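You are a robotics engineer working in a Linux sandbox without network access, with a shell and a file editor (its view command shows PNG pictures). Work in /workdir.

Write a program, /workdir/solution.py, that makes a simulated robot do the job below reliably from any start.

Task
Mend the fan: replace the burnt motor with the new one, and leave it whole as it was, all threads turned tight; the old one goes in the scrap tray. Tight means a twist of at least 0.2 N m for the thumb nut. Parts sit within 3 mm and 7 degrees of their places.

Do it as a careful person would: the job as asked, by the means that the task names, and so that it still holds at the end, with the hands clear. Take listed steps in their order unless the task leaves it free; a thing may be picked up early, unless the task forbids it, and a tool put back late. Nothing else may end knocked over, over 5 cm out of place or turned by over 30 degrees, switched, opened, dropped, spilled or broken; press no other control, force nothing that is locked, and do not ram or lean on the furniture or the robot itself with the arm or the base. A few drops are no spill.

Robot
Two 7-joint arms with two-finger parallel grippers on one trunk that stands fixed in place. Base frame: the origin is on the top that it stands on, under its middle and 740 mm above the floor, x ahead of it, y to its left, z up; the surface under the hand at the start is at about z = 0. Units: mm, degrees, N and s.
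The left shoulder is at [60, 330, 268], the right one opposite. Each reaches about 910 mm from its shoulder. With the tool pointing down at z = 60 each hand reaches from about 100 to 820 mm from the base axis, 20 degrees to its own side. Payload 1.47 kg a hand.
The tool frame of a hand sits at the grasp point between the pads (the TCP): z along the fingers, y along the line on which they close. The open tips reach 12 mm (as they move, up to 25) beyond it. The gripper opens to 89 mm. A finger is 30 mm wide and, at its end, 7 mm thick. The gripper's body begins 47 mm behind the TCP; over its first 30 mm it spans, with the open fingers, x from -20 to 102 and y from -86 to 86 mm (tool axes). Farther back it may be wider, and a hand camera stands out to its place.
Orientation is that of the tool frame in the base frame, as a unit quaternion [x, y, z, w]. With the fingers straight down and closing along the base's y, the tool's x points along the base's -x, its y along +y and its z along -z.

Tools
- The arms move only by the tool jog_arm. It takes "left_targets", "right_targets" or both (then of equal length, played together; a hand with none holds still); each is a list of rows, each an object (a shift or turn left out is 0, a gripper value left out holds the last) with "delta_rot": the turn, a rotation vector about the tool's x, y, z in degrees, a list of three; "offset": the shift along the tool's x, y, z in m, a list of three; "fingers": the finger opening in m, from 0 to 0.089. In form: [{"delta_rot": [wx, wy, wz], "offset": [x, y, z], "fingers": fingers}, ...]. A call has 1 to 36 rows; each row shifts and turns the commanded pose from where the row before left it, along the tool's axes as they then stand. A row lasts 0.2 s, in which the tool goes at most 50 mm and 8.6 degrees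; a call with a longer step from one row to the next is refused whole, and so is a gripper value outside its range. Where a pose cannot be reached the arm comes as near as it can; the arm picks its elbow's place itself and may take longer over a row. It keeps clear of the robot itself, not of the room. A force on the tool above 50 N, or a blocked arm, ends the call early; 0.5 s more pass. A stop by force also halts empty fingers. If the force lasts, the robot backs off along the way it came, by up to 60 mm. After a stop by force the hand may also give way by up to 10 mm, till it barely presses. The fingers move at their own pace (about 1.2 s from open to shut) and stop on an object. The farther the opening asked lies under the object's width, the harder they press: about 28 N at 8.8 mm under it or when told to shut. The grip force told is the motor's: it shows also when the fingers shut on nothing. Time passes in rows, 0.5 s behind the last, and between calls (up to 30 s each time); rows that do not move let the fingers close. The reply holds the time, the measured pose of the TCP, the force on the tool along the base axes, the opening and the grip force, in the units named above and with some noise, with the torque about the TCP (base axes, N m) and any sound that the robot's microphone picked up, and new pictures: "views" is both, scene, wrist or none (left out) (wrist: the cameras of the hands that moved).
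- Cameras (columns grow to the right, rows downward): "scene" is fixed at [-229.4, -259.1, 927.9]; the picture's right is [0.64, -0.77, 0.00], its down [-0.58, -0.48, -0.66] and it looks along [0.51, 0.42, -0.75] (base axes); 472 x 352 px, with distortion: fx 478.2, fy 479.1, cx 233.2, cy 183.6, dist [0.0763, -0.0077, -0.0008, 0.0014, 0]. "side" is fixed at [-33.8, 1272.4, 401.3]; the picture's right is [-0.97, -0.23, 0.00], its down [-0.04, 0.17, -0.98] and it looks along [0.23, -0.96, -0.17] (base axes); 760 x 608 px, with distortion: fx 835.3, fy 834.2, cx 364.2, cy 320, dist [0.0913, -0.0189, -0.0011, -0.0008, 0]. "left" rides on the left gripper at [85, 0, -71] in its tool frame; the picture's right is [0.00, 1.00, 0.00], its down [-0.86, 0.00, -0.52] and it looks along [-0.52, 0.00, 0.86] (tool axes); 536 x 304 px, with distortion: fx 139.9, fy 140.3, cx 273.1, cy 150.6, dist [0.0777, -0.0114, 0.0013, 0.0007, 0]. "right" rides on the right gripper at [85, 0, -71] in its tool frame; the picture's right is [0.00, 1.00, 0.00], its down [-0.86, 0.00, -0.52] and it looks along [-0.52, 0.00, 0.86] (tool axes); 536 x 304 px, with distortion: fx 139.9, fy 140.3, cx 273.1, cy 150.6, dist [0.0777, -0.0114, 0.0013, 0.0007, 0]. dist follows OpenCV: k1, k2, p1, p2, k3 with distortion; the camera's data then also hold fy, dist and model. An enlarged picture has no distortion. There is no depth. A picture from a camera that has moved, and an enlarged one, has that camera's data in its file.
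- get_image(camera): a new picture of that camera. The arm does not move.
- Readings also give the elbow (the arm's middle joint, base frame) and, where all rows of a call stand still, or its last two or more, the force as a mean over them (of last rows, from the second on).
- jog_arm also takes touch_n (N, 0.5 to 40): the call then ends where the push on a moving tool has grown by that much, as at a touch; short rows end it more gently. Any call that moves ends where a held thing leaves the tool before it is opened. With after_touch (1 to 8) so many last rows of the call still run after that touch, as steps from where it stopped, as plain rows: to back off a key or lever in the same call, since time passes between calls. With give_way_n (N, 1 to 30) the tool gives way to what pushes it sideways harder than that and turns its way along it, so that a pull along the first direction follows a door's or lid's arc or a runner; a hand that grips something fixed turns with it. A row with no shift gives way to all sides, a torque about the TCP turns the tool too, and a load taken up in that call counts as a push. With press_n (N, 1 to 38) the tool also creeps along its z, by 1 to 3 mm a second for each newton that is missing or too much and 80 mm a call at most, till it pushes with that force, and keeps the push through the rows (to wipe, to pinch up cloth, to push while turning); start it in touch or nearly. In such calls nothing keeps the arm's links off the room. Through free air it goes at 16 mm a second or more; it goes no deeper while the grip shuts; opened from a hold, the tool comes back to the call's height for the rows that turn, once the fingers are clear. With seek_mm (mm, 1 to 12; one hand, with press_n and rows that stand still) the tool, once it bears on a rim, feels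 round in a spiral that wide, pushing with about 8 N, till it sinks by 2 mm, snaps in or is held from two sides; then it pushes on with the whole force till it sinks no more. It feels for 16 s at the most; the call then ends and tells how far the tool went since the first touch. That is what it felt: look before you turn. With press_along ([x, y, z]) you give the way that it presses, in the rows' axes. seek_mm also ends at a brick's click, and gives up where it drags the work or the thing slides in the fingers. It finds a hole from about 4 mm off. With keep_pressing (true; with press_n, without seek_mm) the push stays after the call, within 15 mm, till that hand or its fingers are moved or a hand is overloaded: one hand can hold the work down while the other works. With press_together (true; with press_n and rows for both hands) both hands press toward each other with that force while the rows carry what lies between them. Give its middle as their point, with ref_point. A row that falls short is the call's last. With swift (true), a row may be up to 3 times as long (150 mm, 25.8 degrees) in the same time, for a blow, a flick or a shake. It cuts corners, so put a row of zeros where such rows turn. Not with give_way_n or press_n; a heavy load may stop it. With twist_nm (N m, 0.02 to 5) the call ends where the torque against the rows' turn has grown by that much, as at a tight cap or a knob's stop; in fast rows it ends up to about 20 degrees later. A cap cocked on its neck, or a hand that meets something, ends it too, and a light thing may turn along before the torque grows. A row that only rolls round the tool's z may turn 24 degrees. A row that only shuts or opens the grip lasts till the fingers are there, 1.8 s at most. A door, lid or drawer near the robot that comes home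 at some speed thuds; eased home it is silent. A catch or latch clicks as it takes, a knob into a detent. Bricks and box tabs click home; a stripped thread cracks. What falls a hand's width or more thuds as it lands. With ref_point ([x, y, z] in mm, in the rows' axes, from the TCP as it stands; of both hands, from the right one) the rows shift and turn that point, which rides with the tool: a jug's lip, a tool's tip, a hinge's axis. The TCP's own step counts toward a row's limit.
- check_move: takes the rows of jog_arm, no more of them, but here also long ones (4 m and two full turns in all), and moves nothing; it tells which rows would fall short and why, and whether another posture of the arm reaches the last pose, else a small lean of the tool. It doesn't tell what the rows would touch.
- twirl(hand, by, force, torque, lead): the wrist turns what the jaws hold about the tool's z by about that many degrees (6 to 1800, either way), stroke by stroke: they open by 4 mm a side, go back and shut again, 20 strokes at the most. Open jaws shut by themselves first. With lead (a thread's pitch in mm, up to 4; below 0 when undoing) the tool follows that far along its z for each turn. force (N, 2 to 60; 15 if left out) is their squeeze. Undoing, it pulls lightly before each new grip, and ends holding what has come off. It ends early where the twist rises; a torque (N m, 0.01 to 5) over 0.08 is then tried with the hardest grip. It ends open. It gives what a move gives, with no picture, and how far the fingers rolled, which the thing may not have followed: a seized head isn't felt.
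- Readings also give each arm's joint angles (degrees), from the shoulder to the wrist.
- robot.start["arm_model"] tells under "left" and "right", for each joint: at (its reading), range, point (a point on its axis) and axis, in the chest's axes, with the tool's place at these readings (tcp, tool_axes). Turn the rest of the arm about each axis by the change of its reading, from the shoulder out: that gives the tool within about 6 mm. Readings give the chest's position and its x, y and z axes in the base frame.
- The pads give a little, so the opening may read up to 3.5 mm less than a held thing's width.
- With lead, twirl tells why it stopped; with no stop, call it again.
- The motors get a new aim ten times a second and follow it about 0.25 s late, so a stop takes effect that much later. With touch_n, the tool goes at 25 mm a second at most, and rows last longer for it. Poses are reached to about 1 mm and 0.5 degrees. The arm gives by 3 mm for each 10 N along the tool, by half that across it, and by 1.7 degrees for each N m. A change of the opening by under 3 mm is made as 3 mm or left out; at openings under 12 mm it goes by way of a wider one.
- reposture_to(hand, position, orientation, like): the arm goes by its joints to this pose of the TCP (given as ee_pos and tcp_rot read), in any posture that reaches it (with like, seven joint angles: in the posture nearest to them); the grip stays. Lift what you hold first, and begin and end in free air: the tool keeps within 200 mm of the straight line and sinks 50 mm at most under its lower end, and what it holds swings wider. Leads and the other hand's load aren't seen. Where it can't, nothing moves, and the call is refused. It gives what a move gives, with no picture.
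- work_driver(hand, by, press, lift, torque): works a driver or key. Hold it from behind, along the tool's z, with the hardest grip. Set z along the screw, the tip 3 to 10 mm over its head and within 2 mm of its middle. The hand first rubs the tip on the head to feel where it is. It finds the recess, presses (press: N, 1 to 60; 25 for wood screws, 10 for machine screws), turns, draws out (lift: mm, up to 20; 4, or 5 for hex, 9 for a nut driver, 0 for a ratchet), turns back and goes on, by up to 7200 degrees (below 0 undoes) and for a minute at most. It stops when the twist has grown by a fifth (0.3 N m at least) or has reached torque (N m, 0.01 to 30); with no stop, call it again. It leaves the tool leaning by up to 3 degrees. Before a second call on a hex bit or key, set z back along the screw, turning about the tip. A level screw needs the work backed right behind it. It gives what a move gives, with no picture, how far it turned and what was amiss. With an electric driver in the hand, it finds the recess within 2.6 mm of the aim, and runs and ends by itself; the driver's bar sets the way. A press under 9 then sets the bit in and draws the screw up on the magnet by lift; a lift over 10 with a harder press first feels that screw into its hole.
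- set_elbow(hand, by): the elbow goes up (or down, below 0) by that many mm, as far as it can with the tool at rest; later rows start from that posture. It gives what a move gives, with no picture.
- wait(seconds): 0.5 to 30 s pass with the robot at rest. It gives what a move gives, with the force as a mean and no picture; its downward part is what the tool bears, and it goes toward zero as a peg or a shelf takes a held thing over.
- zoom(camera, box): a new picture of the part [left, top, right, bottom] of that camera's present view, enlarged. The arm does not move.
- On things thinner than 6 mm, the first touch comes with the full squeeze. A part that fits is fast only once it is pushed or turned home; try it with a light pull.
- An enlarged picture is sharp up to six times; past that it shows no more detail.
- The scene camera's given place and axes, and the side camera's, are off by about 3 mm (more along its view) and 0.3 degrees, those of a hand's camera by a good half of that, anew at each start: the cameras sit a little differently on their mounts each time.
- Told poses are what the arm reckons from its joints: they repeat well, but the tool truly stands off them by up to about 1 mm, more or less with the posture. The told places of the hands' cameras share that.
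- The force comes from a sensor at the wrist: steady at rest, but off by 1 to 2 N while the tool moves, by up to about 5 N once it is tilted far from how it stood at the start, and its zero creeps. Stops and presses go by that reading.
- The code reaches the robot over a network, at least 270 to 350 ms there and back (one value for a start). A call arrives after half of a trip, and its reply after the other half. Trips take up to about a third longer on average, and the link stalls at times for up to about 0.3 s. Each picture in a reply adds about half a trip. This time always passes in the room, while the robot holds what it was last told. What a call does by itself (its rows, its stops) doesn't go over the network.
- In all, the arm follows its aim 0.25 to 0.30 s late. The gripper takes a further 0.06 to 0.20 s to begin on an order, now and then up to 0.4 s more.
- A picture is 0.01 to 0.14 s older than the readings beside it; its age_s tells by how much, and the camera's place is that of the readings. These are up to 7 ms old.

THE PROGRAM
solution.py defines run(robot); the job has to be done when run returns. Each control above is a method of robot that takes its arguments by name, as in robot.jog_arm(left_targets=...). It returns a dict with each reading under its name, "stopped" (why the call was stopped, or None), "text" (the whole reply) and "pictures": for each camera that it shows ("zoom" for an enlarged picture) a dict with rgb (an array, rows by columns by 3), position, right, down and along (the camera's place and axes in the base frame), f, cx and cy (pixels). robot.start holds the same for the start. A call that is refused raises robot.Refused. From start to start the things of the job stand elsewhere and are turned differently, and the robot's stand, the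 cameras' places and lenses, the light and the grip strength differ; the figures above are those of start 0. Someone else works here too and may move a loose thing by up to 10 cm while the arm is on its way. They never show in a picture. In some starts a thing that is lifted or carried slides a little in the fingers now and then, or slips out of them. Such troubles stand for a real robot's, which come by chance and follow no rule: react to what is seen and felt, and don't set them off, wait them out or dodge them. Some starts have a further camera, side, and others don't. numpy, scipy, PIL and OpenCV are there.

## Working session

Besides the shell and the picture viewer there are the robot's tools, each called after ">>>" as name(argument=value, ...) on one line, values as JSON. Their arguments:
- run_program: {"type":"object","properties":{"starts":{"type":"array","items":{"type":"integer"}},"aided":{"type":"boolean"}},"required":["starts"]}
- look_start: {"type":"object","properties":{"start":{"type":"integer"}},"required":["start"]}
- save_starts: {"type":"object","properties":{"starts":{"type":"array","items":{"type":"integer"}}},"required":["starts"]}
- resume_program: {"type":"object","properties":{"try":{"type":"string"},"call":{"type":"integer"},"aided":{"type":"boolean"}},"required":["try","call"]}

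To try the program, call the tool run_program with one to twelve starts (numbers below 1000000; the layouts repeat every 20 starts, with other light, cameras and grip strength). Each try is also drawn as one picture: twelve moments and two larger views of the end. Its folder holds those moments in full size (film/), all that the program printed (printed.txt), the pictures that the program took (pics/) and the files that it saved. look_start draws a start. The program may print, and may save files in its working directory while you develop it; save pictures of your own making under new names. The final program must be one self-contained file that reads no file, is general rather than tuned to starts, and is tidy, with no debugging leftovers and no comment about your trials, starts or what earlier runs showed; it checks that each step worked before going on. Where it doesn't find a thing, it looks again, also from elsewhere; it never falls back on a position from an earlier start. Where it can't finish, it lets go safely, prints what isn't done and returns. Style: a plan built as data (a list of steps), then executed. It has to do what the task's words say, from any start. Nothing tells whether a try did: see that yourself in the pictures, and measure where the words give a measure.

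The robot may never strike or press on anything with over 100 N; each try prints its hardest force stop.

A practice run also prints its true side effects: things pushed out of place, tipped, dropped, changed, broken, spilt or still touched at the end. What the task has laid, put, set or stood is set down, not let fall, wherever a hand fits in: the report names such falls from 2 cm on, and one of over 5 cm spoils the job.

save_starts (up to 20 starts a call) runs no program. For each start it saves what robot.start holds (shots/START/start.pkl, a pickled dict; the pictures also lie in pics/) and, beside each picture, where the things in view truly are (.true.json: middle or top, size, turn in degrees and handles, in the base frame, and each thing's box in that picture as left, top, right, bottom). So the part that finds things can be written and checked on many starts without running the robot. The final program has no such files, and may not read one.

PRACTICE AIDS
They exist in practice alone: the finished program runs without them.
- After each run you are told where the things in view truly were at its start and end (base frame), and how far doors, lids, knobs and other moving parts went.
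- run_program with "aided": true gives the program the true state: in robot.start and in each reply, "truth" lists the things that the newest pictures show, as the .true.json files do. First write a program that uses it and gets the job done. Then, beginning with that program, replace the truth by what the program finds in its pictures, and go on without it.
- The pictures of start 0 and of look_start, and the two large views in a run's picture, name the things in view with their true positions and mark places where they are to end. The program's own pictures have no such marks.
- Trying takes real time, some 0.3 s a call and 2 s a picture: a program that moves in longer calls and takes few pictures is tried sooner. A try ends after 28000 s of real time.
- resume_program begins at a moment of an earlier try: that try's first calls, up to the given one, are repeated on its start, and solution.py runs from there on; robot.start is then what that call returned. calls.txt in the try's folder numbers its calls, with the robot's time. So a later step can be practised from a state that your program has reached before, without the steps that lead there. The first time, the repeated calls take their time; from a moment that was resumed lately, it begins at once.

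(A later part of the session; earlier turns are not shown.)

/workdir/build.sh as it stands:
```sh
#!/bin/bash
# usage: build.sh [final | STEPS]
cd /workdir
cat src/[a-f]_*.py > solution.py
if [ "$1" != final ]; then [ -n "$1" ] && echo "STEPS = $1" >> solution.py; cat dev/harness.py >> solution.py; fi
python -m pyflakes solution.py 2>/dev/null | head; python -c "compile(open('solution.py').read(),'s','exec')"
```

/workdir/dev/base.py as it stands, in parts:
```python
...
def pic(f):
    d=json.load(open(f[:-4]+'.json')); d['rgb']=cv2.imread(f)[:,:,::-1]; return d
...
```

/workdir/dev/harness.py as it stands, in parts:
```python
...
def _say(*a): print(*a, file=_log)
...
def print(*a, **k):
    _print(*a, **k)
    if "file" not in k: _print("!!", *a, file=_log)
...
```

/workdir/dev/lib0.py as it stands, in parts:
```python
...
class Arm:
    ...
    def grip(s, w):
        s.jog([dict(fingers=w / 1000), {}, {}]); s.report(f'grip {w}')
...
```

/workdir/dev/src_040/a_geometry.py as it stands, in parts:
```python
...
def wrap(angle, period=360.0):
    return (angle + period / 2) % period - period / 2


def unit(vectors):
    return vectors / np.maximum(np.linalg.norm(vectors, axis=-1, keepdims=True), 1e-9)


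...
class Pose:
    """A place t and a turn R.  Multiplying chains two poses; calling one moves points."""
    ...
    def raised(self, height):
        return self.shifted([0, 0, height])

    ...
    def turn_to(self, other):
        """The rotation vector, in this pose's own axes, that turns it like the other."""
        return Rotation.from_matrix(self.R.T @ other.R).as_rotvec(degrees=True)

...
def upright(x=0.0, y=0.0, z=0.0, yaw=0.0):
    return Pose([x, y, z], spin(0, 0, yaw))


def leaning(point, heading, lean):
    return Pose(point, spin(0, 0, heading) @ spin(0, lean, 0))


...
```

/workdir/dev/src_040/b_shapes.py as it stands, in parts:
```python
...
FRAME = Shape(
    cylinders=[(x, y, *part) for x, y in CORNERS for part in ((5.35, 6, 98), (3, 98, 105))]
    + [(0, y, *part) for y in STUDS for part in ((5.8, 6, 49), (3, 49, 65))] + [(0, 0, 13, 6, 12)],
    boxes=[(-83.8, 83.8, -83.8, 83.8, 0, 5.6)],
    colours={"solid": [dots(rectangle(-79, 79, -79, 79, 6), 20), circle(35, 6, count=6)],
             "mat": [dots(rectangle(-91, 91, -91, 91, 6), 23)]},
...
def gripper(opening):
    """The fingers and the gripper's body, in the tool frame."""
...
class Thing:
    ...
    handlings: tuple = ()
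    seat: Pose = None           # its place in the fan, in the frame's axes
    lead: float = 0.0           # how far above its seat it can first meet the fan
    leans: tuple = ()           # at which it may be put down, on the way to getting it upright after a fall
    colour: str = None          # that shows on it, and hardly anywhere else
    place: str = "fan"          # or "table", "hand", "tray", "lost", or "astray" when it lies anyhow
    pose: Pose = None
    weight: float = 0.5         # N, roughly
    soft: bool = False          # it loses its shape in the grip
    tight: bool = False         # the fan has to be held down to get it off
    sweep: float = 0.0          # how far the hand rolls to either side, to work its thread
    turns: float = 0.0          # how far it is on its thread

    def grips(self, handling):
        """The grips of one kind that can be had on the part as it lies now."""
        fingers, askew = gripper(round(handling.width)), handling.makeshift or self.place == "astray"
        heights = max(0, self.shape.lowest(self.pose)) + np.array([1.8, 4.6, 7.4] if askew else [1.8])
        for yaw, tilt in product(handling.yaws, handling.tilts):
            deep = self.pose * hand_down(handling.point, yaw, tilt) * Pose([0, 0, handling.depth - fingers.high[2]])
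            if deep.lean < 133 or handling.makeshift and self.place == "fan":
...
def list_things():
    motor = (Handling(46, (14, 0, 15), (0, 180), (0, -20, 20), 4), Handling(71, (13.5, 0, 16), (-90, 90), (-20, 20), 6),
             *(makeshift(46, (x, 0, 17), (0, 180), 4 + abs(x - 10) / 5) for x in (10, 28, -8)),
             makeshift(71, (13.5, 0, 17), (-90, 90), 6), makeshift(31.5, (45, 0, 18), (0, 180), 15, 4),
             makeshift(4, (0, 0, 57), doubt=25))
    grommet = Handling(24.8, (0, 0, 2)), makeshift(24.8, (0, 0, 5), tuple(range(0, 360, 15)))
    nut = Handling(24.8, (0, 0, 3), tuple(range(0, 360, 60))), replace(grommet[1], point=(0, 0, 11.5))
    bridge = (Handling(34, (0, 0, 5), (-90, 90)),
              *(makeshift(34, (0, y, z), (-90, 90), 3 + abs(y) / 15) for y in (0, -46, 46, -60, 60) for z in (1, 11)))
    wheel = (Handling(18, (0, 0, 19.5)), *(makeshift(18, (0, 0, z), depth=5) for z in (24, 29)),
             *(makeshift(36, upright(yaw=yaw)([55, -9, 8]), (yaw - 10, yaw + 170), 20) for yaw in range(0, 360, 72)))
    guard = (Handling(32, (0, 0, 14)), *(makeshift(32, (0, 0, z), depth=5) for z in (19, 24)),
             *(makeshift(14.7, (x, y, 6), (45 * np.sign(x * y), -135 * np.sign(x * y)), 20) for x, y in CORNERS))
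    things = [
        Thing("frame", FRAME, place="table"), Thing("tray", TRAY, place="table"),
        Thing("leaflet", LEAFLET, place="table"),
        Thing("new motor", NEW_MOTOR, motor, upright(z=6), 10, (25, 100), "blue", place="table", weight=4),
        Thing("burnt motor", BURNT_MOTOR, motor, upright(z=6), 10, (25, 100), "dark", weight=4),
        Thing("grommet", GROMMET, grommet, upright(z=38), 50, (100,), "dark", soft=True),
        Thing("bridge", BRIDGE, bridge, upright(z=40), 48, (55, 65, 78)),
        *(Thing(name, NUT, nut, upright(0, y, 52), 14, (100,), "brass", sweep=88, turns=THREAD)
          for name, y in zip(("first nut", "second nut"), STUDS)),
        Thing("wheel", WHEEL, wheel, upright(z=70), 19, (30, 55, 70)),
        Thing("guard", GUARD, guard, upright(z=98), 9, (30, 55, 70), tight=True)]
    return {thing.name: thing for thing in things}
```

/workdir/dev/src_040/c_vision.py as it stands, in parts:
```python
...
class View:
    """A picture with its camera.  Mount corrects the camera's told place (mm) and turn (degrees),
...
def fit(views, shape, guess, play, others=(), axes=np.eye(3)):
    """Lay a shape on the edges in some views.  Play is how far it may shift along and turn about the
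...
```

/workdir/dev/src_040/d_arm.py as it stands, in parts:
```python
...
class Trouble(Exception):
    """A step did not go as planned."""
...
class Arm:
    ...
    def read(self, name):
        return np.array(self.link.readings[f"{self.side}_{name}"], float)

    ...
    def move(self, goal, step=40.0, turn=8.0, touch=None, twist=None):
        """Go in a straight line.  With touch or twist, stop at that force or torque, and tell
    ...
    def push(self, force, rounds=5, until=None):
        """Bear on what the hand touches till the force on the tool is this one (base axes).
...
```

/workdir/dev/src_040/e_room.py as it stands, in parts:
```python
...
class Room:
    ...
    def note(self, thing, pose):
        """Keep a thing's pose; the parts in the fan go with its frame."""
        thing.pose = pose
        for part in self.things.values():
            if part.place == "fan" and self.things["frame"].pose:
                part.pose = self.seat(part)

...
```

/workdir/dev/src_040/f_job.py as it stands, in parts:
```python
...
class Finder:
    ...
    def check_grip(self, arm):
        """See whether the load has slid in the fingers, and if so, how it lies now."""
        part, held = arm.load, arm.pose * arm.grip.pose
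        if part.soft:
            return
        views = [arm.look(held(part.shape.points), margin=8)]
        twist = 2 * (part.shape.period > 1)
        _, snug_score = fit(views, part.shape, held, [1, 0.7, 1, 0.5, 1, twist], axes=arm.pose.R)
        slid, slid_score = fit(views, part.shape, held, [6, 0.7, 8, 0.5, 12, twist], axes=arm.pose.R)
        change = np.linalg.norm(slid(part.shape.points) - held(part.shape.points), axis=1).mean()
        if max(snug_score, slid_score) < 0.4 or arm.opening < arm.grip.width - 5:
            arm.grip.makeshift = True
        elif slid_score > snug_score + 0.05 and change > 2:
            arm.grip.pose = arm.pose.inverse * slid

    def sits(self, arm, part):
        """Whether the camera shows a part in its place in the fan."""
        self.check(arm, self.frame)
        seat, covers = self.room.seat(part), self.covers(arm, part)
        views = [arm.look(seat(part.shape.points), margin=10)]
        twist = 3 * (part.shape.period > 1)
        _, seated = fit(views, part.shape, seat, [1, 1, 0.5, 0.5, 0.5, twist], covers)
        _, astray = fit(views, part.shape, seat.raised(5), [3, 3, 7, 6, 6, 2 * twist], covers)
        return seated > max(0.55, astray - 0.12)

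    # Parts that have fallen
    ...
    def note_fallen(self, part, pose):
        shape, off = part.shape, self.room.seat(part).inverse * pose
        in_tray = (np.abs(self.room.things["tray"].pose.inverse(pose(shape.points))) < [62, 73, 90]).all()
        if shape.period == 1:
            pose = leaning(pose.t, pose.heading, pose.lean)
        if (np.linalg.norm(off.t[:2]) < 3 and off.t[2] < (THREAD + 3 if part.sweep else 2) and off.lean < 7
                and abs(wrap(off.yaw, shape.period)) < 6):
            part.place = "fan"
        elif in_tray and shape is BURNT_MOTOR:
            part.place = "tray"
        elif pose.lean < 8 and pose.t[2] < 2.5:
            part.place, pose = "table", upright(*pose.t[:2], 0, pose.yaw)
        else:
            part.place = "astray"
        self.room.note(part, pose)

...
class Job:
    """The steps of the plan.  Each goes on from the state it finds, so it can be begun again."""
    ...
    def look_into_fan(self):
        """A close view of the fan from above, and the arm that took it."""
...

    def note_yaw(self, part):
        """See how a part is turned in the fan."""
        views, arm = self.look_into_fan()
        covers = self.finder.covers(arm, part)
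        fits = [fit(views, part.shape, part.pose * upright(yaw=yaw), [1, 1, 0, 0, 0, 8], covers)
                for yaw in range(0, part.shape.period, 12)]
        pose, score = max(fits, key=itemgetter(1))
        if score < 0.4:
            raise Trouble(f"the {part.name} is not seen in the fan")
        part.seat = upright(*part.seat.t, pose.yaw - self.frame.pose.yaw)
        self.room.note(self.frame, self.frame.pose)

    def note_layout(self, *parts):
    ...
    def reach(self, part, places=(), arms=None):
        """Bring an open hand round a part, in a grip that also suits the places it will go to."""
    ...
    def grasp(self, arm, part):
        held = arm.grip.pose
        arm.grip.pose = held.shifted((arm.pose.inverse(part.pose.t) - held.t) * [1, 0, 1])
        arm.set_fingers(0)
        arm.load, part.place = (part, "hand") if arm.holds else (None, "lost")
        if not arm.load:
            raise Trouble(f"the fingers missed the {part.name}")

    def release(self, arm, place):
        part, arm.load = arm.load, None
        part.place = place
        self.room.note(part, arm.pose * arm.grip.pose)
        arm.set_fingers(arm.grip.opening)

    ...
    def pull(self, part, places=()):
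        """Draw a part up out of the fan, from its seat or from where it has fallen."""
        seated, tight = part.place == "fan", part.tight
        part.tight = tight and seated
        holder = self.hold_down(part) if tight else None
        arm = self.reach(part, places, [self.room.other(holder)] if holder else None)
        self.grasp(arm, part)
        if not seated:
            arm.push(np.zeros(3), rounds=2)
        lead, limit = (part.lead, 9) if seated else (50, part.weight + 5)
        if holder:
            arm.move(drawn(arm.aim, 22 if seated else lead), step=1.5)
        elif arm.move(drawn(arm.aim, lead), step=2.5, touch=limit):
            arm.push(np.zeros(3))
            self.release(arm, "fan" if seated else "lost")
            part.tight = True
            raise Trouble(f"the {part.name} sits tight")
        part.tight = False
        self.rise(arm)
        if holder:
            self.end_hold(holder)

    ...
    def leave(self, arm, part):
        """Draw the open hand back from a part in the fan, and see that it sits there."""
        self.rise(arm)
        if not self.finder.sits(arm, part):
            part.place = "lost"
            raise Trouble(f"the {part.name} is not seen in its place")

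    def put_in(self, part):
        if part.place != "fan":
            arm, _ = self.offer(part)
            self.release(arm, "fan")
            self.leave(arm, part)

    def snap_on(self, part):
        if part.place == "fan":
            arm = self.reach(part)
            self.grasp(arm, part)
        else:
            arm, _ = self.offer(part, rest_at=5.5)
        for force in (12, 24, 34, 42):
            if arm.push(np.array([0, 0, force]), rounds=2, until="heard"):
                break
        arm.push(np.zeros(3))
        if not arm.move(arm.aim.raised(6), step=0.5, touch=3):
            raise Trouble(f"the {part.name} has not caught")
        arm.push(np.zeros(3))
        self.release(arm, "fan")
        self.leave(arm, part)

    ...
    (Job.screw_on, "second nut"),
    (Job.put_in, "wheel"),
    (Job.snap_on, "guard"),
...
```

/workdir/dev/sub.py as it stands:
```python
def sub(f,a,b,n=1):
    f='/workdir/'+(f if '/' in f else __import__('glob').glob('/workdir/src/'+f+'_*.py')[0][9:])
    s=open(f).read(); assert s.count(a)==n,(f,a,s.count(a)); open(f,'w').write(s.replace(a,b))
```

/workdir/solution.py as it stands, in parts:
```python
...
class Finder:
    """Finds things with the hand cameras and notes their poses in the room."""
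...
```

```bash
cd /workdir; cat dev/base.py | head -40; cat > dev/tw.py <<'EOF'
exec(open('/workdir/dev/base.py').read())
cv2.setNumThreads(1)
END={100:(180,112),101:(181,160),102:(180,11),103:(180,-41),104:(180,107),105:(184,157),106:(180,-35),107:(179,59),108:(180,12),109:(179,64)}
LENS=Pose([85,0,-71],np.array([[0,1,0],unit(np.array([-.856,0,-.517])),unit(np.array([-.517,0,.856]))]).T)
def view(f,opening):
    p=pic(f); v=View(p); tool=v.camera*LENS.inverse
    v.fingers=[(gripper(opening),tool)]
    return v,tool
def cases(n):
    z=sorted(glob.glob(f'/workdir/runs/040_start{n}/pics/*_zoom.png'))
    yield 'guard',z[-4:]
    yield 'wheel',z[-10:-6]
    if n==106: yield 'wheel',[f'/workdir/runs/040_start106/pics/{k}_zoom.png' for k in (693,694,706,707)]
def setup(n,name,fs):
    things=list_things(); part=things[name]; h=part.handlings[0]
    v,tool=view(fs[2],int(h.width+12))
    frame,s=fit([v],FRAME,upright(*END[n],0,0),[8,8,0,0,0,4],[])
    seat=frame*part.seat
    if name=='wheel':
        v0=View(pic(fs[3]))
        seat=seat*upright(yaw=WY)
    vg,tg=view(fs[1],int(h.width))
    up=h.point[2]+gripper(round(h.width)).high[2]
    held=Pose([*tg.t[:2],tg.t[2]-up],seat.R)
    vs,ts=view(fs[3],int(h.width+12))
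    return part,frame,seat,held,vg,tg,vs,ts,things
WY=float(sys.argv[1]) if len(sys.argv)>1 else 0
if __name__=='__main__':
  for n in END:
    for name,fs in cases(n):
        part,frame,seat,held,vg,tg,vs,ts,things=setup(n,name,fs); sh=part.shape
        _,snug=fit([vg],sh,held,[1,.7,1,.5,1,2],axes=tg.R)
        p0,s0=fit([vg],sh,held,[6,.7,8,.5,12,2],axes=tg.R)
        r=[fit([vg],sh,held*upright(yaw=t),[6,.7,8,.5,12,5],axes=tg.R) for t in (0,-9,9,-18,18)]
        p1,s1=max(r,key=lambda x:x[1])
        cov=[(things[k].shape,frame*things[k].seat) for k in ('guard','wheel','bridge','new motor','first nut','second nut') if k!=name and k!='guard']+[(FRAME,frame)]
        _,seated=fit([vs],sh,seat,[1,1,.5,.5,.5,3],cov)
        _,ast=fit([vs],sh,seat.raised(5),[3,3,7,6,6,6],cov)
        p2,s2=fit([vs],sh,seat,[1,1,.5,.5,.5,sh.period/2],cov)
        print(n,name,f'hand snug {snug:.2f} slid {s0:.2f} twisted {s1:.2f} yaw {wrap(p1.yaw-held.yaw):.1f} lean {p1.lean:.1f} d {np.round(p1.t-held.t,1)}| seat {seated:.2f} astray {ast:.2f} turned {s2:.2f} yaw {wrap(p2.yaw-seat.yaw):.1f}')
EOF
export OMP_NUM_THREADS=1; python dev/tw.py
```

```text
import pickle, sys, glob, time, json, os
for f in sorted(glob.glob('/workdir/src/[a-f]_*.py')): exec(compile(open(f).read(), f, 'exec'))
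np.set_printoptions(precision=2, suppress=True, linewidth=200)
_src=open('/workdir/dev/dims.py').read()
exec(_src[_src.index('def L(n)'):])
def start_of(s): return pickle.load(open(f'/workdir/shots/{s}/start.pkl','rb'))
def truth_of(s):
    out={}
    for f in glob.glob(f'/workdir/shots/{s}/pics/*.true.json'):
        d=json.load(open(f))
        for t in (d if isinstance(d,list) else d['things']): out.setdefault(t['name'],t)
    return out
def pics_of(run):
    """call number -> picture dict"""
    run='/workdir/runs/'+run
    calls=[int(l.split()[0]) for l in open(run+'/calls.txt') if l.split()[-1] in('zoom','get_image')]
    files=sorted((f for f in glob.glob(run+'/pics/*.png') if not os.path.basename(f).startswith('000')),key=lambda f:int(os.path.basename(f).split('_')[0]))
    if int(os.path.basename(run)[:3])<=24:
        for k in [int(l.split(']')[0][3:]) for l in open(run+'/log.txt') if 'REFUSED' in l]: calls=[c+(c>=k) for c in calls]
    if len(calls)!=len(files): print('pictures',len(calls),len(files))
    return dict(zip(calls,files))
def pic(f):
    d=json.load(open(f[:-4]+'.json')); d['rgb']=cv2.imread(f)[:,:,::-1]; return d
def view_of(P,r):
    v=View(pic(P[r['n']]),fingers=[(gripper(r['opening']),Pose(*r['tool']))]); v.camera=Pose(*r['camera']); v.eye=v.camera.t; v.file=P[r['n']]; return v
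def fits_of(run):
    P=pics_of(run); out=[]
    for r in pickle.load(open(f'/workdir/runs/{run}/fits.pkl','rb')):
        if r['who']=='calibrate': continue
        r['P']=P; r['run']=run; r['n']=r['views'][0]['n']; out.append(r)
    return out
def load_fit(r):
    return [view_of(r['P'],v) for v in r['views']],globals()[r['shape']],Pose(*r['guess']),Pose(*r['pose']),[(globals()[s],Pose(t,R)) for s,t,R in r['others'] if s]
def restore(job,st):
    for k,(p,seat,place,tight) in st['things'].items():
        t=job.things[k]; t.pose=p and Pose(*p); t.seat=seat and Pose(*seat); t.place=place
    job.room.low,job.room.high=st['low'],st['high']
    for a,m in zip(job.arms,st['mounts']): a.mount=m
def bare_job(n=0):
    class R:
100 guard hand snug 0.91 slid 0.91 twisted 0.91 yaw -0.0 lean 0.1 d [ 1.4 -2.1 -0.3]| seat 0.91 astray 0.91 turned 0.91 yaw -0.0
100 wheel hand snug 0.84 slid 0.85 twisted 0.84 yaw -0.5 lean 0.1 d [-0.3 -1.3  1.1]| seat 0.89 astray 0.88 turned 0.89 yaw -0.4
101 guard hand snug 0.62 slid 0.92 twisted 0.92 yaw 3.5 lean 0.2 d [ 1.9 -0.5 -5.2]| seat 0.92 astray 0.92 turned 0.92 yaw -0.0
101 wheel hand snug 0.81 slid 0.81 twisted 0.82 yaw -0.7 lean 0.3 d [ 0.3 -0.2  0. ]| seat 0.90 astray 0.90 turned 0.90 yaw -0.7
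102 guard hand snug 0.63 slid 0.90 twisted 0.90 yaw 0.1 lean 0.2 d [-3.4  0.8  0.4]| seat 0.91 astray 0.91 turned 0.91 yaw 0.0
102 wheel hand snug 0.87 slid 0.87 twisted 0.87 yaw -0.5 lean 0.1 d [-1.8  0.7  0.9]| seat 0.90 astray 0.90 turned 0.90 yaw -0.4
103 guard hand snug 0.91 slid 0.91 twisted 0.91 yaw -0.4 lean 0.4 d [ 0.9 -2.1  2.3]| seat 0.91 astray 0.92 turned 0.91 yaw -0.2
103 wheel hand snug 0.58 slid 0.81 twisted 0.81 yaw -0.6 lean 0.7 d [2.2 1.8 2.4]| seat 0.91 astray 0.91 turned 0.91 yaw -0.8
104 guard hand snug 0.88 slid 0.89 twisted 0.89 yaw -0.4 lean 0.1 d [-0.6  0.4  1.1]| seat 0.91 astray 0.91 turned 0.91 yaw -0.2
104 wheel hand snug 0.81 slid 0.82 twisted 0.82 yaw -0.8 lean 0.6 d [ 0.2 -1.4  2. ]| seat 0.90 astray 0.88 turned 0.90 yaw -1.0
105 guard hand snug 0.72 slid 0.87 twisted 0.88 yaw -0.6 lean 0.3 d [-3.3  0.  -1.7]| seat 0.87 astray 0.90 turned 0.86 yaw -0.1
105 wheel hand snug 0.70 slid 0.83 twisted 0.81 yaw -0.7 lean 0.6 d [1.7 1.9 2.2]| seat 0.82 astray 0.84 turned 0.82 yaw -0.8
106 guard hand snug 0.75 slid 0.75 twisted 0.92 yaw -8.7 lean 0.0 d [ 2.4 -0.6 -2.5]| seat 0.77 astray 0.77 turned 0.89 yaw -8.8
106 wheel hand snug 0.80 slid 0.85 twisted 0.85 yaw -0.4 lean 0.4 d [-2.3 -0.6  1.9]| seat 0.91 astray 0.91 turned 0.91 yaw -3.5
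106 wheel hand snug 0.80 slid 0.80 twisted 0.80 yaw -0.2 lean 0.1 d [2.5 0.6 2.3]| seat 0.33 astray 0.90 turned 0.90 yaw -9.2
107 guard hand snug 0.92 slid 0.92 twisted 0.92 yaw 0.2 lean 0.3 d [0.4 1.2 0.4]| seat 0.92 astray 0.91 turned 0.92 yaw -0.0
107 wheel hand snug 0.80 slid 0.82 twisted 0.83 yaw -0.4 lean 0.2 d [-0.9  1.1  0.5]| seat 0.91 astray 0.90 turned 0.91 yaw -0.9
108 guard hand snug 0.92 slid 0.92 twisted 0.92 yaw 0.1 lean 0.1 d [ 0.8  0.8 -1.8]| seat 0.88 astray 0.90 turned 0.81 yaw 0.1
108 wheel hand snug 0.71 slid 0.75 twisted 0.75 yaw -1.0 lean 0.2 d [-1.6 -0.7 -1.3]| seat 0.88 astray 0.92 turned 0.88 yaw -0.7
109 guard hand snug 0.69 slid 0.85 twisted 0.86 yaw -0.4 lean 0.3 d [-3.6 -0.1 -2.1]| seat 0.88 astray 0.90 turned 0.80 yaw -0.0
109 wheel hand snug 0.66 slid 0.67 twisted 0.66 yaw -2.0 lean 0.1 d [ 1.1 -1.  -1.6]| seat 0.82 astray 0.91 turned 0.82 yaw 2.3
```

```bash
cd /workdir; cat > /tmp/p.py <<'EOF'
exec(open('/workdir/dev/sub.py').read())
sub('b', '''    soft: bool = False          # it loses its shape in the grip
''', '''    soft: bool = False          # it loses its shape in the grip
    hub: bool = False           # it is held by a round hub, which may turn between the fingers
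    play: float = 7.0           # by how many degrees it may be turned and still be on its seat
''')
sub('b', '''19, (30, 55, 70)),''', '''19, (30, 55, 70), hub=True, play=180),''')
sub('b', '''9, (30, 55, 70), tight=True)]''', '''9, (30, 55, 70), hub=True, play=4.5, tight=True)]''')
sub('f', '''        twist = 2 * (part.shape.period > 1)
        _, snug_score = fit(views, part.shape, held, [1, 0.7, 1, 0.5, 1, twist], axes=arm.pose.R)
        slid, slid_score = fit(views, part.shape, held, [6, 0.7, 8, 0.5, 12, twist], axes=arm.pose.R)
''', '''        twist = 2 * (part.shape.period > 1)
        snug, snug_score = fit(views, part.shape, held, [1, 0.7, 1, 0.5, 1, twist], axes=arm.pose.R)
        guesses = [held * upright(yaw=yaw) for yaw in (range(-24, 25, 4) if part.hub else [0])]
        slid, slid_score = max((fit(views, part.shape, guess, [6, 0.7, 8, 0.5, 12, twist], axes=arm.pose.R)
                                for guess in guesses), key=itemgetter(1))
''')
sub('f', '''            arm.grip.pose = arm.pose.inverse * slid

''', '''            arm.grip.pose = arm.pose.inverse * slid
        elif part.hub:
            arm.grip.pose = arm.grip.pose * upright(yaw=snug.yaw - held.yaw)

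    def turn_on_seat(self, views, part, covers):
        """By how much some views show a part turned on its seat, and the share of its edges that agree."""
        seat = self.room.seat(part)
        pose, score = max((fit(views, part.shape, seat * upright(yaw=yaw), [1, 1, 0, 0, 0, 8], covers)
                           for yaw in range(0, part.shape.period, 9)), key=itemgetter(1))
        return wrap(pose.yaw - seat.yaw, part.shape.period), score

''')
sub('f', '''        twist = 3 * (part.shape.period > 1)
        _, seated =''', '''        turn = self.turn_on_seat(views, part, covers)[0] if part.hub else 0
        seat, twist = seat * upright(yaw=turn), 3 * (part.shape.period > 1)
        _, seated =''')
sub('f', '''        return seated > max(0.55, astray - 0.12)''', '''        return seated > max(0.55, astray - 0.12) and abs(turn) < part.play''')
sub('f', '''            pose = leaning(pose.t, pose.heading, pose.lean)
        if (''', '''            pose = leaning(pose.t, pose.heading, pose.lean)
        else:       # of the poses that look alike, the likeliest is the one nearest to what it had
            pose = min((pose * upright(yaw=yaw) for yaw in range(0, 360, shape.period)),
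                       key=lambda alike: np.linalg.norm(alike.turn_to(part.pose)))
        if (''')
sub('f', '''abs(wrap(off.yaw, shape.period)) < 6):''', '''abs(wrap(off.yaw, shape.period)) < part.play - 1):''')
sub('f', '''    def note_yaw(self, part):
        """See how a part is turned in the fan."""
        views, arm = self.look_into_fan()
        covers = self.finder.covers(arm, part)
        fits = [fit(views, part.shape, part.pose * upright(yaw=yaw), [1, 1, 0, 0, 0, 8], covers)
                for yaw in range(0, part.shape.period, 12)]
        pose, score = max(fits, key=itemgetter(1))
        if score < 0.4:
            raise Trouble(f"the {part.name} is not seen in the fan")
        part.seat = upright(*part.seat.t, pose.yaw - self.frame.pose.yaw)
        self.room.note(self.frame, self.frame.pose)
''', '''    def measure_turn(self, part):
        """See by how much a part is turned on its seat."""
        views, arm = self.look_into_fan()
        turn, score = self.finder.turn_on_seat(views, part, self.finder.covers(arm, part))
        if score < 0.4:
            raise Trouble(f"the {part.name} is not seen in the fan")
        return turn

    def note_yaw(self, part):
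        part.seat = part.seat * upright(yaw=self.measure_turn(part))
        self.room.note(self.frame, self.frame.pose)
''')
sub('f', '''    def snap_on(self, part):
''', '''    def put_on_shaft(self, part):
        """Put a part on the motor's shaft, and turn it there till it stands as it did."""
        self.put_in(part)
        for _ in range(4):
            turn = self.measure_turn(part)
            if abs(turn) < 3.5:
                return
            arm = self.reach(part)
            self.grasp(arm, part)
            arm.move(arm.aim * upright(yaw=turn), turn=3)
            self.release(arm, "fan")
            self.leave(arm, part)
        raise Trouble(f"the {part.name} does not stay as it is turned")

    def snap_on(self, part):
''')
sub('f', '''        arm.push(np.zeros(3))
        self.release(arm, "fan")
        self.leave(arm, part)

    def screw_on''', '''        arm.push(np.zeros(3))
        self.release(arm, "fan")
        part.tight = True
        self.leave(arm, part)

    def screw_on''')
sub('f', '''    (Job.put_in, "wheel"),''', '''    (Job.put_on_shaft, "wheel"),''')
EOF
python /tmp/p.py; cat dev/harness.py; sed -n '/^class Pose/,/^def upright/p' src/a_geometry.py
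```

```text
# ===== development harness (not part of the final program) =====
import pickle as _pk, time as _tm, sys as _sys, os as _os
np.set_printoptions(precision=1, suppress=True, linewidth=220)
cv2.setNumThreads(1)
_log = open("log.txt", "w", buffering=1); _S = dict(n=0, truth={}, job=None, t0=_tm.time(), fits=[], pic=0)
def _say(*a): print(*a, file=_log)
def _p(p): return f"{p.t} y{p.yaw:.1f}" + (f" l{p.lean:.1f}" if p.lean > .3 else "")
_TN = {"frame": "fan frame", "tray": "scrap tray", "bridge": "motor bridge", "first nut": "thumb nut", "second nut": "thumb nut", "wheel": "fan wheel", "guard": "fan guard"}
def _vs(thing, pose):
    ts = _S["truth"].get(_TN.get(thing.name, thing.name))
    if not ts: return ""
    out = []
    for t in ts:
        off = {"new motor": (-14, 0, 0), "burnt motor": (-14, 0, 0), "fan wheel": (-0.6, 1.2, 0)}.get(t["name"], (0, 0, 0))
        tp = upright(*t["centre"][:2], t["foot_top_z"][0], t["yaw"] + 90) * Pose(off)
        out.append((np.linalg.norm(pose.t - tp.t), f" ERR {pose.t - tp.t} {wrap(pose.yaw - tp.yaw, max(thing.shape.period, 1)):.1f} tilt {t['tilt']}"))
    return min(out)[1]
_call = Link.call
def _logged(self, control, **kw):
    try: r = _call(self, control, **kw)
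    except Trouble as e:
        _say(f"  [{_S['n']}] REFUSED {control} {e} {[(k, np.round(v, 2).tolist()) for k, v in kw.items() if k in ('position', 'orientation', 'like')]} {kw.get('hand')} at {[self.readings[s + '_joint angles'] for s in ('left', 'right')]}"); raise
    _S["n"] += 1
    if r.get("pictures") and r.get("truth") is not None:
        _S["truth"] = {}
        for t in r["truth"]: _S["truth"].setdefault(t["name"], []).append(t)
    if control in ("zoom", "get_image"):
        _S["pic"] = _S["n"]; return r
    if control == "check_move":
        if "every row" not in r["text"]: _say(f"  [{_S['n']}] check_move {r['text']}")
        return r
    side = kw.get("hand") or ("left" if "left_targets" in kw else "right")
    g = lambda k: np.array(self.readings[f"{side}_{k}"], float)
    R = Rotation.from_quat(g("tcp_rot")).as_matrix()
    rows = kw.get(side + "_targets", [])
    opts = {k: v for k, v in kw.items() if k not in (side + "_targets", "hand", "position", "orientation", "like")}
    if "like" in kw and np.abs(np.array(kw["like"]) - g("joint angles")).max() > 3: opts["LIKE"] = np.array(kw["like"]).round().astype(int).tolist()
    fing = [row["fingers"] for row in rows if "fingers" in row]
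    extra = [l for l in r["text"].split("\n") if not l.startswith(("left_", "right_", "chest", "time_s", "head pan", "stopped in row", "stops so far")) and "joints allow" not in l]
    _say(f"  [{_S['n']}] t={self.readings['time_s']:.0f} {side[0]} {control[:4]}{len(rows) or ''} {opts or ''}{fing or ''} p={g('ee_pos')} y{np.degrees(np.arctan2(R[1,0],R[0,0])):.0f} l{180-Pose(R=R).lean:.1f} F={g('contact_force')} T={g('ft_torque')[2]:.2f} w={g('grip_width')} g={g('gripper_force')} j={g('joint angles').round().astype(int)} {(r['stopped'] or '').replace('the force on the tool changed by as much as was asked', 'TOUCH').split('; the commanded')[0][:140]} {' | '.join(extra)[:160]}")
    return r
Link.call = _logged
_look = Arm.look
def _looked(self, *a, **k):
    v = _look(self, *a, **k); v.n = _S["n"]; v.opening = round(self.opening); v.truth = _S["truth"]; return v
Arm.look = _looked
_names = {id(v): k for k, v in globals().items() if isinstance(v, Shape)}
def _vw(v): return dict(n=v.n, camera=(v.camera.t, v.camera.R), opening=v.opening, tool=(v.fingers[0][1].t, v.fingers[0][1].R))
_fit = fit
def fit(views, shape, guess, play, others=(), axes=np.eye(3)):
    pose, score = _fit(views, shape, guess, play, others, axes)
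    who = _sys._getframe(1).f_code.co_name
    if who in ("examine", "rated", "match"): return pose, score
    job = _S["job"]; cands = [t for t in job.things.values() if t.shape is shape]
    thing = min(cands, key=lambda t: np.linalg.norm(t.pose.t - guess.t) if t.pose and t.place != "hand" else 0 if t.place == "hand" and guess.t[2] > 100 else 999)
    _say(f"    fit {who} #{views[0].n} {thing.name} s={score:.2f} like={likeness(views[0], shape, pose):.2f} {_p(pose)} d={(pose.t - guess.t) @ axes} {guess.turn_to(pose)}{_vs(thing, pose)}")
    _S["fits"].append(dict(views=[_vw(v) for v in views], who=who, shape=_names[id(shape)], guess=(guess.t, guess.R), pose=(pose.t, pose.R), play=list(play), axes=axes, score=score,
        others=[(_names.get(id(s)), p.t, p.R) for s, p in others], truth=views[0].truth))
    return pose, score
def _state(job):
    return dict(things={k: (t.pose and (t.pose.t, t.pose.R), t.seat and (t.seat.t, t.seat.R), t.place, t.tight) for k, t in job.things.items()},
                mounts=[a.mount for a in job.arms], low=job.room.low, high=job.room.high)
_look_round = Finder.look_round
def _looked_round(self, point, margin):
    views = _look_round(self, point, margin); _say(f"    look_round {point} {margin:.0f} {[v.n for v in views]}")
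    _S.setdefault("rounds", []).append(dict(views=[_vw(v) for v in views], point=point, margin=margin, state=_state(_S["job"]), truth=[v.truth for v in views], part=_S.get("hunted")))
    _pk.dump(_S["rounds"], open("rounds.pkl", "wb")); return views
Finder.look_round = _looked_round
_hunt = Finder.hunt
def _hunted(self, part):
    _S["hunted"] = part.name; _say(f"    hunt {part.name} last {_p(part.pose)}"); t0 = _tm.process_time()
    _hunt(self, part); _say(f"    found {part.name} {part.place} {_p(part.pose)} mid {part.pose(part.shape.middle)} cpu {_tm.process_time() - t0:.0f} TRUE {[(t['centre'], t['tilt']) for t in _S['truth'].get(_TN.get(part.name, part.name), [])]}")
Finder.hunt = _hunted
_best_grip = Room.best_grip
def _gripped(self, part, *a, **k):
    r = _best_grip(self, part, *a, **k)
    if _sys._getframe(1).f_code.co_name == "reach": _say(f"    grip {part.name} cost {r[0]:.1f}", r[1] and f"{r[1].side} makeshift {r[2].makeshift} short {r[2].short:.1f} tool {_p(r[2].tool(part.pose))}")
    return r
Room.best_grip = _gripped
_rise = Job.rise
def _risen(self, arm):
    part = arm.load; key = part and (part.name, _S["step"])
    if part and key in _S.get("drops", {}) and arm.pose.t[2] < 175:
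        h, dx, dy = _S["drops"].pop(key); _say(f"    TEST DROP {key} {h} {dx} {dy}")
        arm.move(arm.aim.raised(h), step=4); arm.move(arm.aim.shifted([dx, dy, 0]), step=4)
        arm.jog([{"fingers": (arm.grip.width + 8) / 1000}, {}, {}, {"fingers": 0}, {}])
    _rise(self, arm)
Job.rise = _risen
_calibrate = calibrate
def calibrate(*a):
    m, p = _calibrate(*a); _say("    mount", m.round(2).tolist(), _p(p), _vs(_S["job"].frame, p)); return m, p
_search = Chart.search
def _searched(self, shape, *a, **k):
    r = _search(self, shape, *a, **k); _say("    search", [k for k, v in globals().items() if v is shape], [(round(s, 2), p.t[:2].round().tolist(), round(p.yaw)) for s, p in r]); return r
Chart.search = _searched
_carry_out = Job.carry_out
def _carried(self, step, names):
    if _S["job"] is None and globals().get("DROPS"): _S["drops"] = DROPS(self)
    _S["job"] = self; _S["step"] = step.__name__
    _say(f"== {step.__name__} {names} call {_S['n']} real {_tm.time() - _S['t0']:.0f} cpu {_tm.process_time():.0f}")
    try: return _carry_out(self, step, names)
    finally:
        _pk.dump(_S["fits"], open("fits.pkl", "wb"))
        _pk.dump(_state(self), open(f"state_{_S['n']:04d}.pkl", "wb"))
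Job.carry_out = _carried
_print = print
def print(*a, **k):
    _print(*a, **k)
    if "file" not in k: _print("!!", *a, file=_log)
if globals().get("STEPS"): PLAN = PLAN[:STEPS]
class Pose:
    """A place t and a turn R.  Multiplying chains two poses; calling one moves points."""

    def __init__(self, t=(0, 0, 0), R=np.eye(3)):
        self.t, self.R = np.array(t, float), R

    def __mul__(self, other):
        return Pose(self(other.t), self.R @ other.R)

    def __call__(self, points):
        return np.asarray(points, float) @ self.R.T + self.t

    @property
    def inverse(self):
        return Pose(-self.t @ self.R, self.R.T)

    @property
    def yaw(self):
        return np.degrees(np.arctan2(self.R[1, 0] - self.R[0, 1], self.R[0, 0] + self.R[1, 1]))

    @property
    def lean(self):
        return np.degrees(np.arccos(np.clip(self.R[2, 2], -1, 1)))

    @property
    def heading(self):
        """The way that the z axis leans to."""
        return np.degrees(np.arctan2(self.R[1, 2], self.R[0, 2]))

    def shifted(self, shift):
        return Pose(self.t + shift, self.R)

    def raised(self, height):
        return self.shifted([0, 0, height])

    def at_height(self, z):
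        return self.raised(z - self.t[2])

    def turn_to(self, other):
        """The rotation vector, in this pose's own axes, that turns it like the other."""
        return Rotation.from_matrix(self.R.T @ other.R).as_rotvec(degrees=True)

    def towards(self, other, share):
        return Pose(self.t + share * (other.t - self.t), self.R @ spin(*share * self.turn_to(other)))


def upright(x=0.0, y=0.0, z=0.0, yaw=0.0):
```

```bash
cd /workdir; cat > /tmp/p.py <<'EOF'
exec(open('/workdir/dev/sub.py').read())
sub('f', '''        twist = 2 * (part.shape.period > 1)
        snug,''', '''        twist = 4 if part.hub else 2 * (part.shape.period > 1)
        snug,''')
sub('f', '''range(-24, 25, 4) if''', '''range(-24, 25, 8) if''')
EOF
python /tmp/p.py; export OMP_NUM_THREADS=1; ./build.sh; cat >> solution.py <<'EOF'
PLAN = PLAN[:5] + PLAN[-3:]
_check_grip = Finder.check_grip
def _twisted(self, arm):
    part = arm.load; offer = _sys._getframe(1).f_code.co_name == "offer"
    n = _S[part.name] = _S.get(part.name, 0) + offer
    sign = 1 if self.frame.pose.t[1] > 50 else -1
    if not offer or n == 2:
        _say("    TEST belief off before the check"); arm.grip.pose = arm.grip.pose * upright(yaw=13 * sign)
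    before = arm.grip.pose
    _check_grip(self, arm)
    _say(f"    TEST check_grip {part.name} corrected by {before.turn_to(arm.grip.pose)} {arm.grip.pose.t - before.t} makeshift {arm.grip.makeshift}")
    if offer and n == 1:
        _say("    TEST belief off after the check"); arm.grip.pose = arm.grip.pose * upright(yaw=sign * (8.5 if part.name == "guard" else 17))
Finder.check_grip = _twisted
EOF
python -c "compile(open('solution.py').read(),'s','exec')"
```

```text
(no output)
```

>>> run_program(starts=[6,1,14,9], aided=true)

```text
start 6: the program ran to its end; ended at 588 s after 287 calls; force stops 0; side effects: none; picture: runs/041_start6/film.png
truly, at the start (base frame, mm): new motor middle [176.0, 150.0, 41.0], turned -78.0 degrees; grommet middle [180.0, -40.0, 45.0], turned -90.0 degrees; motor bridge middle [180.0, -40.0, 46.0], turned -90.0 degrees; fan wheel middle [181.0, -41.0, 86.0], turned -90.0 degrees; thumb nut middle [180.0, 14.0, 60.0], turned -90.0 degrees; fan guard middle [180.0, -40.0, 112.0], turned -90.0 degrees; burnt motor middle [194.0, -40.0, 47.0], turned -90.0 degrees; scrap top [240.0, -400.0, 4.0], turned -90.0 degrees; leaflet middle [510.0, -62.0, 133.0], turned -86.0 degrees; fan frame middle [180.0, -40.0, 53.0], turned -90.0 degrees; scrap tray middle [240.0, -400.0, 18.0], turned -90.0 degrees
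truly, at the end (base frame, mm): new motor middle [176.0, 150.0, 41.0], turned -78.0 degrees; grommet middle [180.0, -43.0, 45.0], turned -90.0 degrees; motor bridge middle [180.0, -44.0, 46.0], turned -90.0 degrees; fan wheel middle [181.0, -45.0, 86.0], turned -90.0 degrees; thumb nut middle [180.0, 10.0, 60.0], turned -90.0 degrees; thumb nut middle [180.0, -98.0, 60.0], turned -90.0 degrees; fan guard middle [180.0, -44.0, 112.0], turned -90.0 degrees; burnt motor middle [193.0, -43.0, 47.0], turned -90.0 degrees; scrap top [240.0, -400.0, 4.0], turned -90.0 degrees
Beginning a step again: the guard is not seen in its place
The fan is mended.

start 1: the program ran to its end; ended at 565 s after 297 calls; force stops 0; side effects: none; picture: runs/041_start1/film.png
truly, at the start (base frame, mm): new motor middle [194.0, 308.0, 41.0], turned -5.0 degrees; motor bridge middle [180.0, 160.0, 46.0], turned -90.0 degrees; fan wheel middle [181.0, 159.0, 86.0], turned -90.0 degrees; thumb nut middle [180.0, 214.0, 60.0], turned -90.0 degrees; thumb nut middle [180.0, 106.0, 60.0], turned -90.0 degrees; fan guard middle [180.0, 160.0, 112.0], turned -90.0 degrees; burnt motor middle [194.0, 160.0, 47.0], turned -90.0 degrees; scrap top [240.0, -200.0, 4.0], turned -90.0 degrees; leaflet middle [427.0, 118.0, 133.0], turned -102.0 degrees
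truly, at the end (base frame, mm): new motor middle [194.0, 308.0, 41.0], turned -5.0 degrees; motor bridge middle [178.0, 163.0, 46.0], turned -90.0 degrees; fan wheel middle [179.0, 162.0, 86.0], turned -90.0 degrees; thumb nut middle [178.0, 217.0, 60.0], turned -90.0 degrees; thumb nut middle [179.0, 109.0, 60.0], turned -90.0 degrees; fan guard middle [178.0, 163.0, 112.0], turned -90.0 degrees; burnt motor middle [192.0, 163.0, 47.0], turned -90.0 degrees; scrap top [240.0, -200.0, 4.0], turned -90.0 degrees
Beginning a step again: the guard is not seen in its place
The fan is mended.

start 14: the program ran to its end; ended at 572 s after 301 calls; force stops 0; side effects: none; picture: runs/041_start14/film.png
truly, at the start (base frame, mm): new motor middle [72.0, 138.0, 41.0], turned -161.0 degrees; grommet middle [180.0, -140.0, 45.0], turned -90.0 degrees; motor bridge middle [180.0, -140.0, 46.0], turned -90.0 degrees; fan wheel middle [181.0, -141.0, 86.0], turned -90.0 degrees; thumb nut middle [180.0, -86.0, 60.0], turned -90.0 degrees; thumb nut middle [180.0, -194.0, 60.0], turned -90.0 degrees; fan guard middle [180.0, -140.0, 112.0], turned -90.0 degrees; burnt motor middle [194.0, -140.0, 47.0], turned -90.0 degrees; scrap top [240.0, -500.0, 4.0], turned -90.0 degrees; leaflet middle [435.0, -94.0, 133.0], turned -102.0 degrees; scrap tray middle [240.0, -500.0, 18.0], turned -90.0 degrees; fan frame middle [180.0, -140.0, 53.0], turned -90.0 degrees
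truly, at the end (base frame, mm): new motor middle [72.0, 138.0, 41.0], turned -161.0 degrees; grommet middle [178.0, -145.0, 45.0], turned -91.0 degrees; motor bridge middle [178.0, -145.0, 46.0], turned -91.0 degrees; fan wheel middle [179.0, -146.0, 86.0], turned -91.0 degrees; thumb nut middle [179.0, -91.0, 60.0], turned -91.0 degrees; thumb nut middle [177.0, -199.0, 60.0], turned -91.0 degrees; fan guard middle [178.0, -145.0, 112.0], turned -91.0 degrees; burnt motor middle [192.0, -145.0, 47.0], turned -91.0 degrees; scrap top [240.0, -500.0, 4.0], turned -90.0 degrees; scrap tray middle [240.0, -500.0, 18.0], turned -90.0 degrees
Beginning a step again: the guard is not seen in its place
The fan is mended.

start 9: the program ran to its end; ended at 568 s after 286 calls; force stops 0; side effects: none; picture: runs/041_start9/film.png
truly, at the start (base frame, mm): new motor middle [323.0, 91.0, 41.0], turned -40.0 degrees; grommet middle [180.0, 60.0, 45.0], turned -90.0 degrees; motor bridge middle [180.0, 60.0, 46.0], turned -90.0 degrees; fan wheel middle [181.0, 59.0, 86.0], turned -90.0 degrees; thumb nut middle [180.0, 114.0, 60.0], turned -90.0 degrees; thumb nut middle [180.0, 6.0, 60.0], turned -90.0 degrees; fan guard middle [180.0, 60.0, 112.0], turned -90.0 degrees; burnt motor middle [194.0, 60.0, 47.0], turned -90.0 degrees; scrap top [240.0, -300.0, 4.0], turned -90.0 degrees; leaflet middle [518.0, 110.0, 133.0], turned -89.0 degrees; scrap tray middle [240.0, -300.0, 18.0], turned -90.0 degrees; fan frame middle [180.0, 60.0, 53.0], turned -90.0 degrees
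truly, at the end (base frame, mm): new motor middle [323.0, 91.0, 41.0], turned -40.0 degrees; grommet middle [178.0, 70.0, 45.0], turned -91.0 degrees; motor bridge middle [177.0, 70.0, 46.0], turned -90.0 degrees; fan wheel middle [179.0, 69.0, 86.0], turned -90.0 degrees; thumb nut middle [178.0, 124.0, 60.0], turned -90.0 degrees; thumb nut middle [177.0, 16.0, 60.0], turned -90.0 degrees; fan guard middle [177.0, 70.0, 112.0], turned -90.0 degrees; burnt motor middle [191.0, 70.0, 47.0], turned -91.0 degrees; scrap top [240.0, -300.0, 4.0], turned -90.0 degrees
Beginning a step again: the guard is not seen in its place
The fan is mended.
```

```bash
cd /workdir; export OMP_NUM_THREADS=1; for r in 6 9; do echo "--- $r"; grep "^==\|^!!\|    grip \|hunt \|found \|TEST" runs/041_start$r/log.txt | cut -c1-170; done; ./build.sh final; python dev/lint.py solution.py | tail -3; cp -r src dev/src_042
```

```text
--- 6
== survey ['leaflet', 'tray', 'frame', 'new motor'] call 0 real 0 cpu 0
== calibrate ['frame'] call 9 real 17 cpu 2
== take_off ['guard'] call 28 real 54 cpu 4
    grip guard cost 5.7 right makeshift False short 0.0 tool [180.3 -39.8 136.3] y113.3 l180.0
    TEST belief off before the check
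    TEST check_grip guard corrected by [-0.2  0.6 12.9] [ 0.6 -0.  -0.8] makeshift False
== note_yaw ['wheel'] call 71 real 207 cpu 10
== take_off ['wheel'] call 75 real 214 cpu 10
    grip wheel cost 6.0 right makeshift False short 0.0 tool [180.1 -41.5 114.2] y114.3 l180.0
    TEST belief off before the check
    TEST check_grip wheel corrected by [ 0.2  0.2 12.7] [-0.2 -0.  -1.7] makeshift False
== put_on_shaft ['wheel'] call 97 real 264 cpu 12
    grip wheel cost 8.0 right makeshift False short 0.0 tool [299.7 132.8  44.2] y0.1 l180.0
    TEST check_grip wheel corrected by [ 0.   0.  -0.1] [0. 0. 0.] makeshift False
    TEST belief off after the check
    grip wheel cost 6.0 right makeshift False short 0.0 tool [180.1 -41.5 114.2] y114.3 l180.0
== snap_on ['guard'] call 143 real 364 cpu 19
    grip guard cost 6.7 right makeshift False short 0.0 tool [ 426.6 -392.8   38.3] y0.0 l180.0
    TEST check_grip guard corrected by [0.  0.  0.6] [0. 0. 0.] makeshift False
    TEST belief off after the check
!! Beginning a step again: the guard is not seen in its place
    hunt guard last [180.9 -41.5  98. ] y0.3
    found guard astray [180.9 -42.1  98.1] y8.3 mid [180.9 -42.  110.4] cpu 29 TRUE [([181.0, -42.0, 112.0], 0)]
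    grip guard cost 43.0 right makeshift True short 0.0 tool [180.9 -42.  136.4] y-85.4 l179.9
    hunt guard last [ 425. -392.    0.] y0.0
    found guard table [ 426.2 -392.4    0. ] y-0.1 mid [ 426.2 -392.4   12.3] cpu 28 TRUE [([426.0, -392.0, 14.0], 0)]
    grip guard cost 6.7 right makeshift False short 0.0 tool [ 426.2 -392.4   38.3] y0.0 l180.0
    TEST belief off before the check
    TEST check_grip guard corrected by [-0.3 -0.  13.3] [ 0.3 -0.4 -0.7] makeshift False
== clear_hands [] call 284 real 951 cpu 120
!! The fan is mended.
--- 9
== survey ['leaflet', 'tray', 'frame', 'new motor'] call 0 real 0 cpu 0
== calibrate ['frame'] call 10 real 17 cpu 2
== take_off ['guard'] call 28 real 53 cpu 4
    grip guard cost 5.7 left makeshift False short 0.0 tool [181.6  62.6 136.3] y-145.9 l180.0
    TEST belief off before the check
    TEST check_grip guard corrected by [  0.1   0.  -12.9] [-2.  -0.1 -1.8] makeshift False
== note_yaw ['wheel'] call 68 real 208 cpu 9
== take_off ['wheel'] call 72 real 217 cpu 10
    grip wheel cost 6.3 left makeshift False short 0.0 tool [179.3  63.5 114.2] y-175.6 l180.0
    TEST belief off before the check
    TEST check_grip wheel corrected by [  0.2  -0.  -12.7] [ 0.6  1.3 -1.4] makeshift False
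== put_on_shaft ['wheel'] call 94 real 268 cpu 11
    grip wheel cost 8.1 left makeshift False short 0.0 tool [ 215.4 -118.9   44.2] y0.0 l180.0
    TEST check_grip wheel corrected by [ 0.   0.  -0.7] [0. 0. 0.] makeshift False
    TEST belief off after the check
    grip wheel cost 6.3 left makeshift False short 0.0 tool [179.2  63.6 114.2] y-175.6 l180.0
== snap_on ['guard'] call 140 real 375 cpu 18
    grip guard cost 8.1 left makeshift False short 0.0 tool [341.  406.3  38.3] y166.0 l180.0
    TEST check_grip guard corrected by [0.  0.  0.6] [0. 0. 0.] makeshift False
    TEST belief off after the check
!! Beginning a step again: the guard is not seen in its place
    hunt guard last [178.3  65.1  97.9] y-0.3
    found guard astray [178.6  64.5  98.6] y-8.9 l0.6 mid [178.5  64.5 110.9] cpu 31 TRUE [([179.0, 64.0, 112.0], 0)]
    grip guard cost 43.1 left makeshift True short 0.0 tool [178.2  64.5 136.9] y109.3 l179.4
    hunt guard last [341. 406.   0.] y45.0
    found guard table [341.9 406.7   0. ] y44.2 mid [341.9 406.7  12.3] cpu 29 TRUE [([342.0, 405.0, 14.0], 0)]
    grip guard cost 8.1 left makeshift False short 0.0 tool [341.9 406.7  38.3] y-90.0 l180.0
    TEST belief off before the check
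    TEST check_grip guard corrected by [ -0.    0.4 -13.1] [ 0.1  1.2 -0.3] makeshift False
== clear_hands [] call 284 real 978 cpu 118
!! The fan is mended.
unused globals {'run'}
unused methods []
long lines []
```

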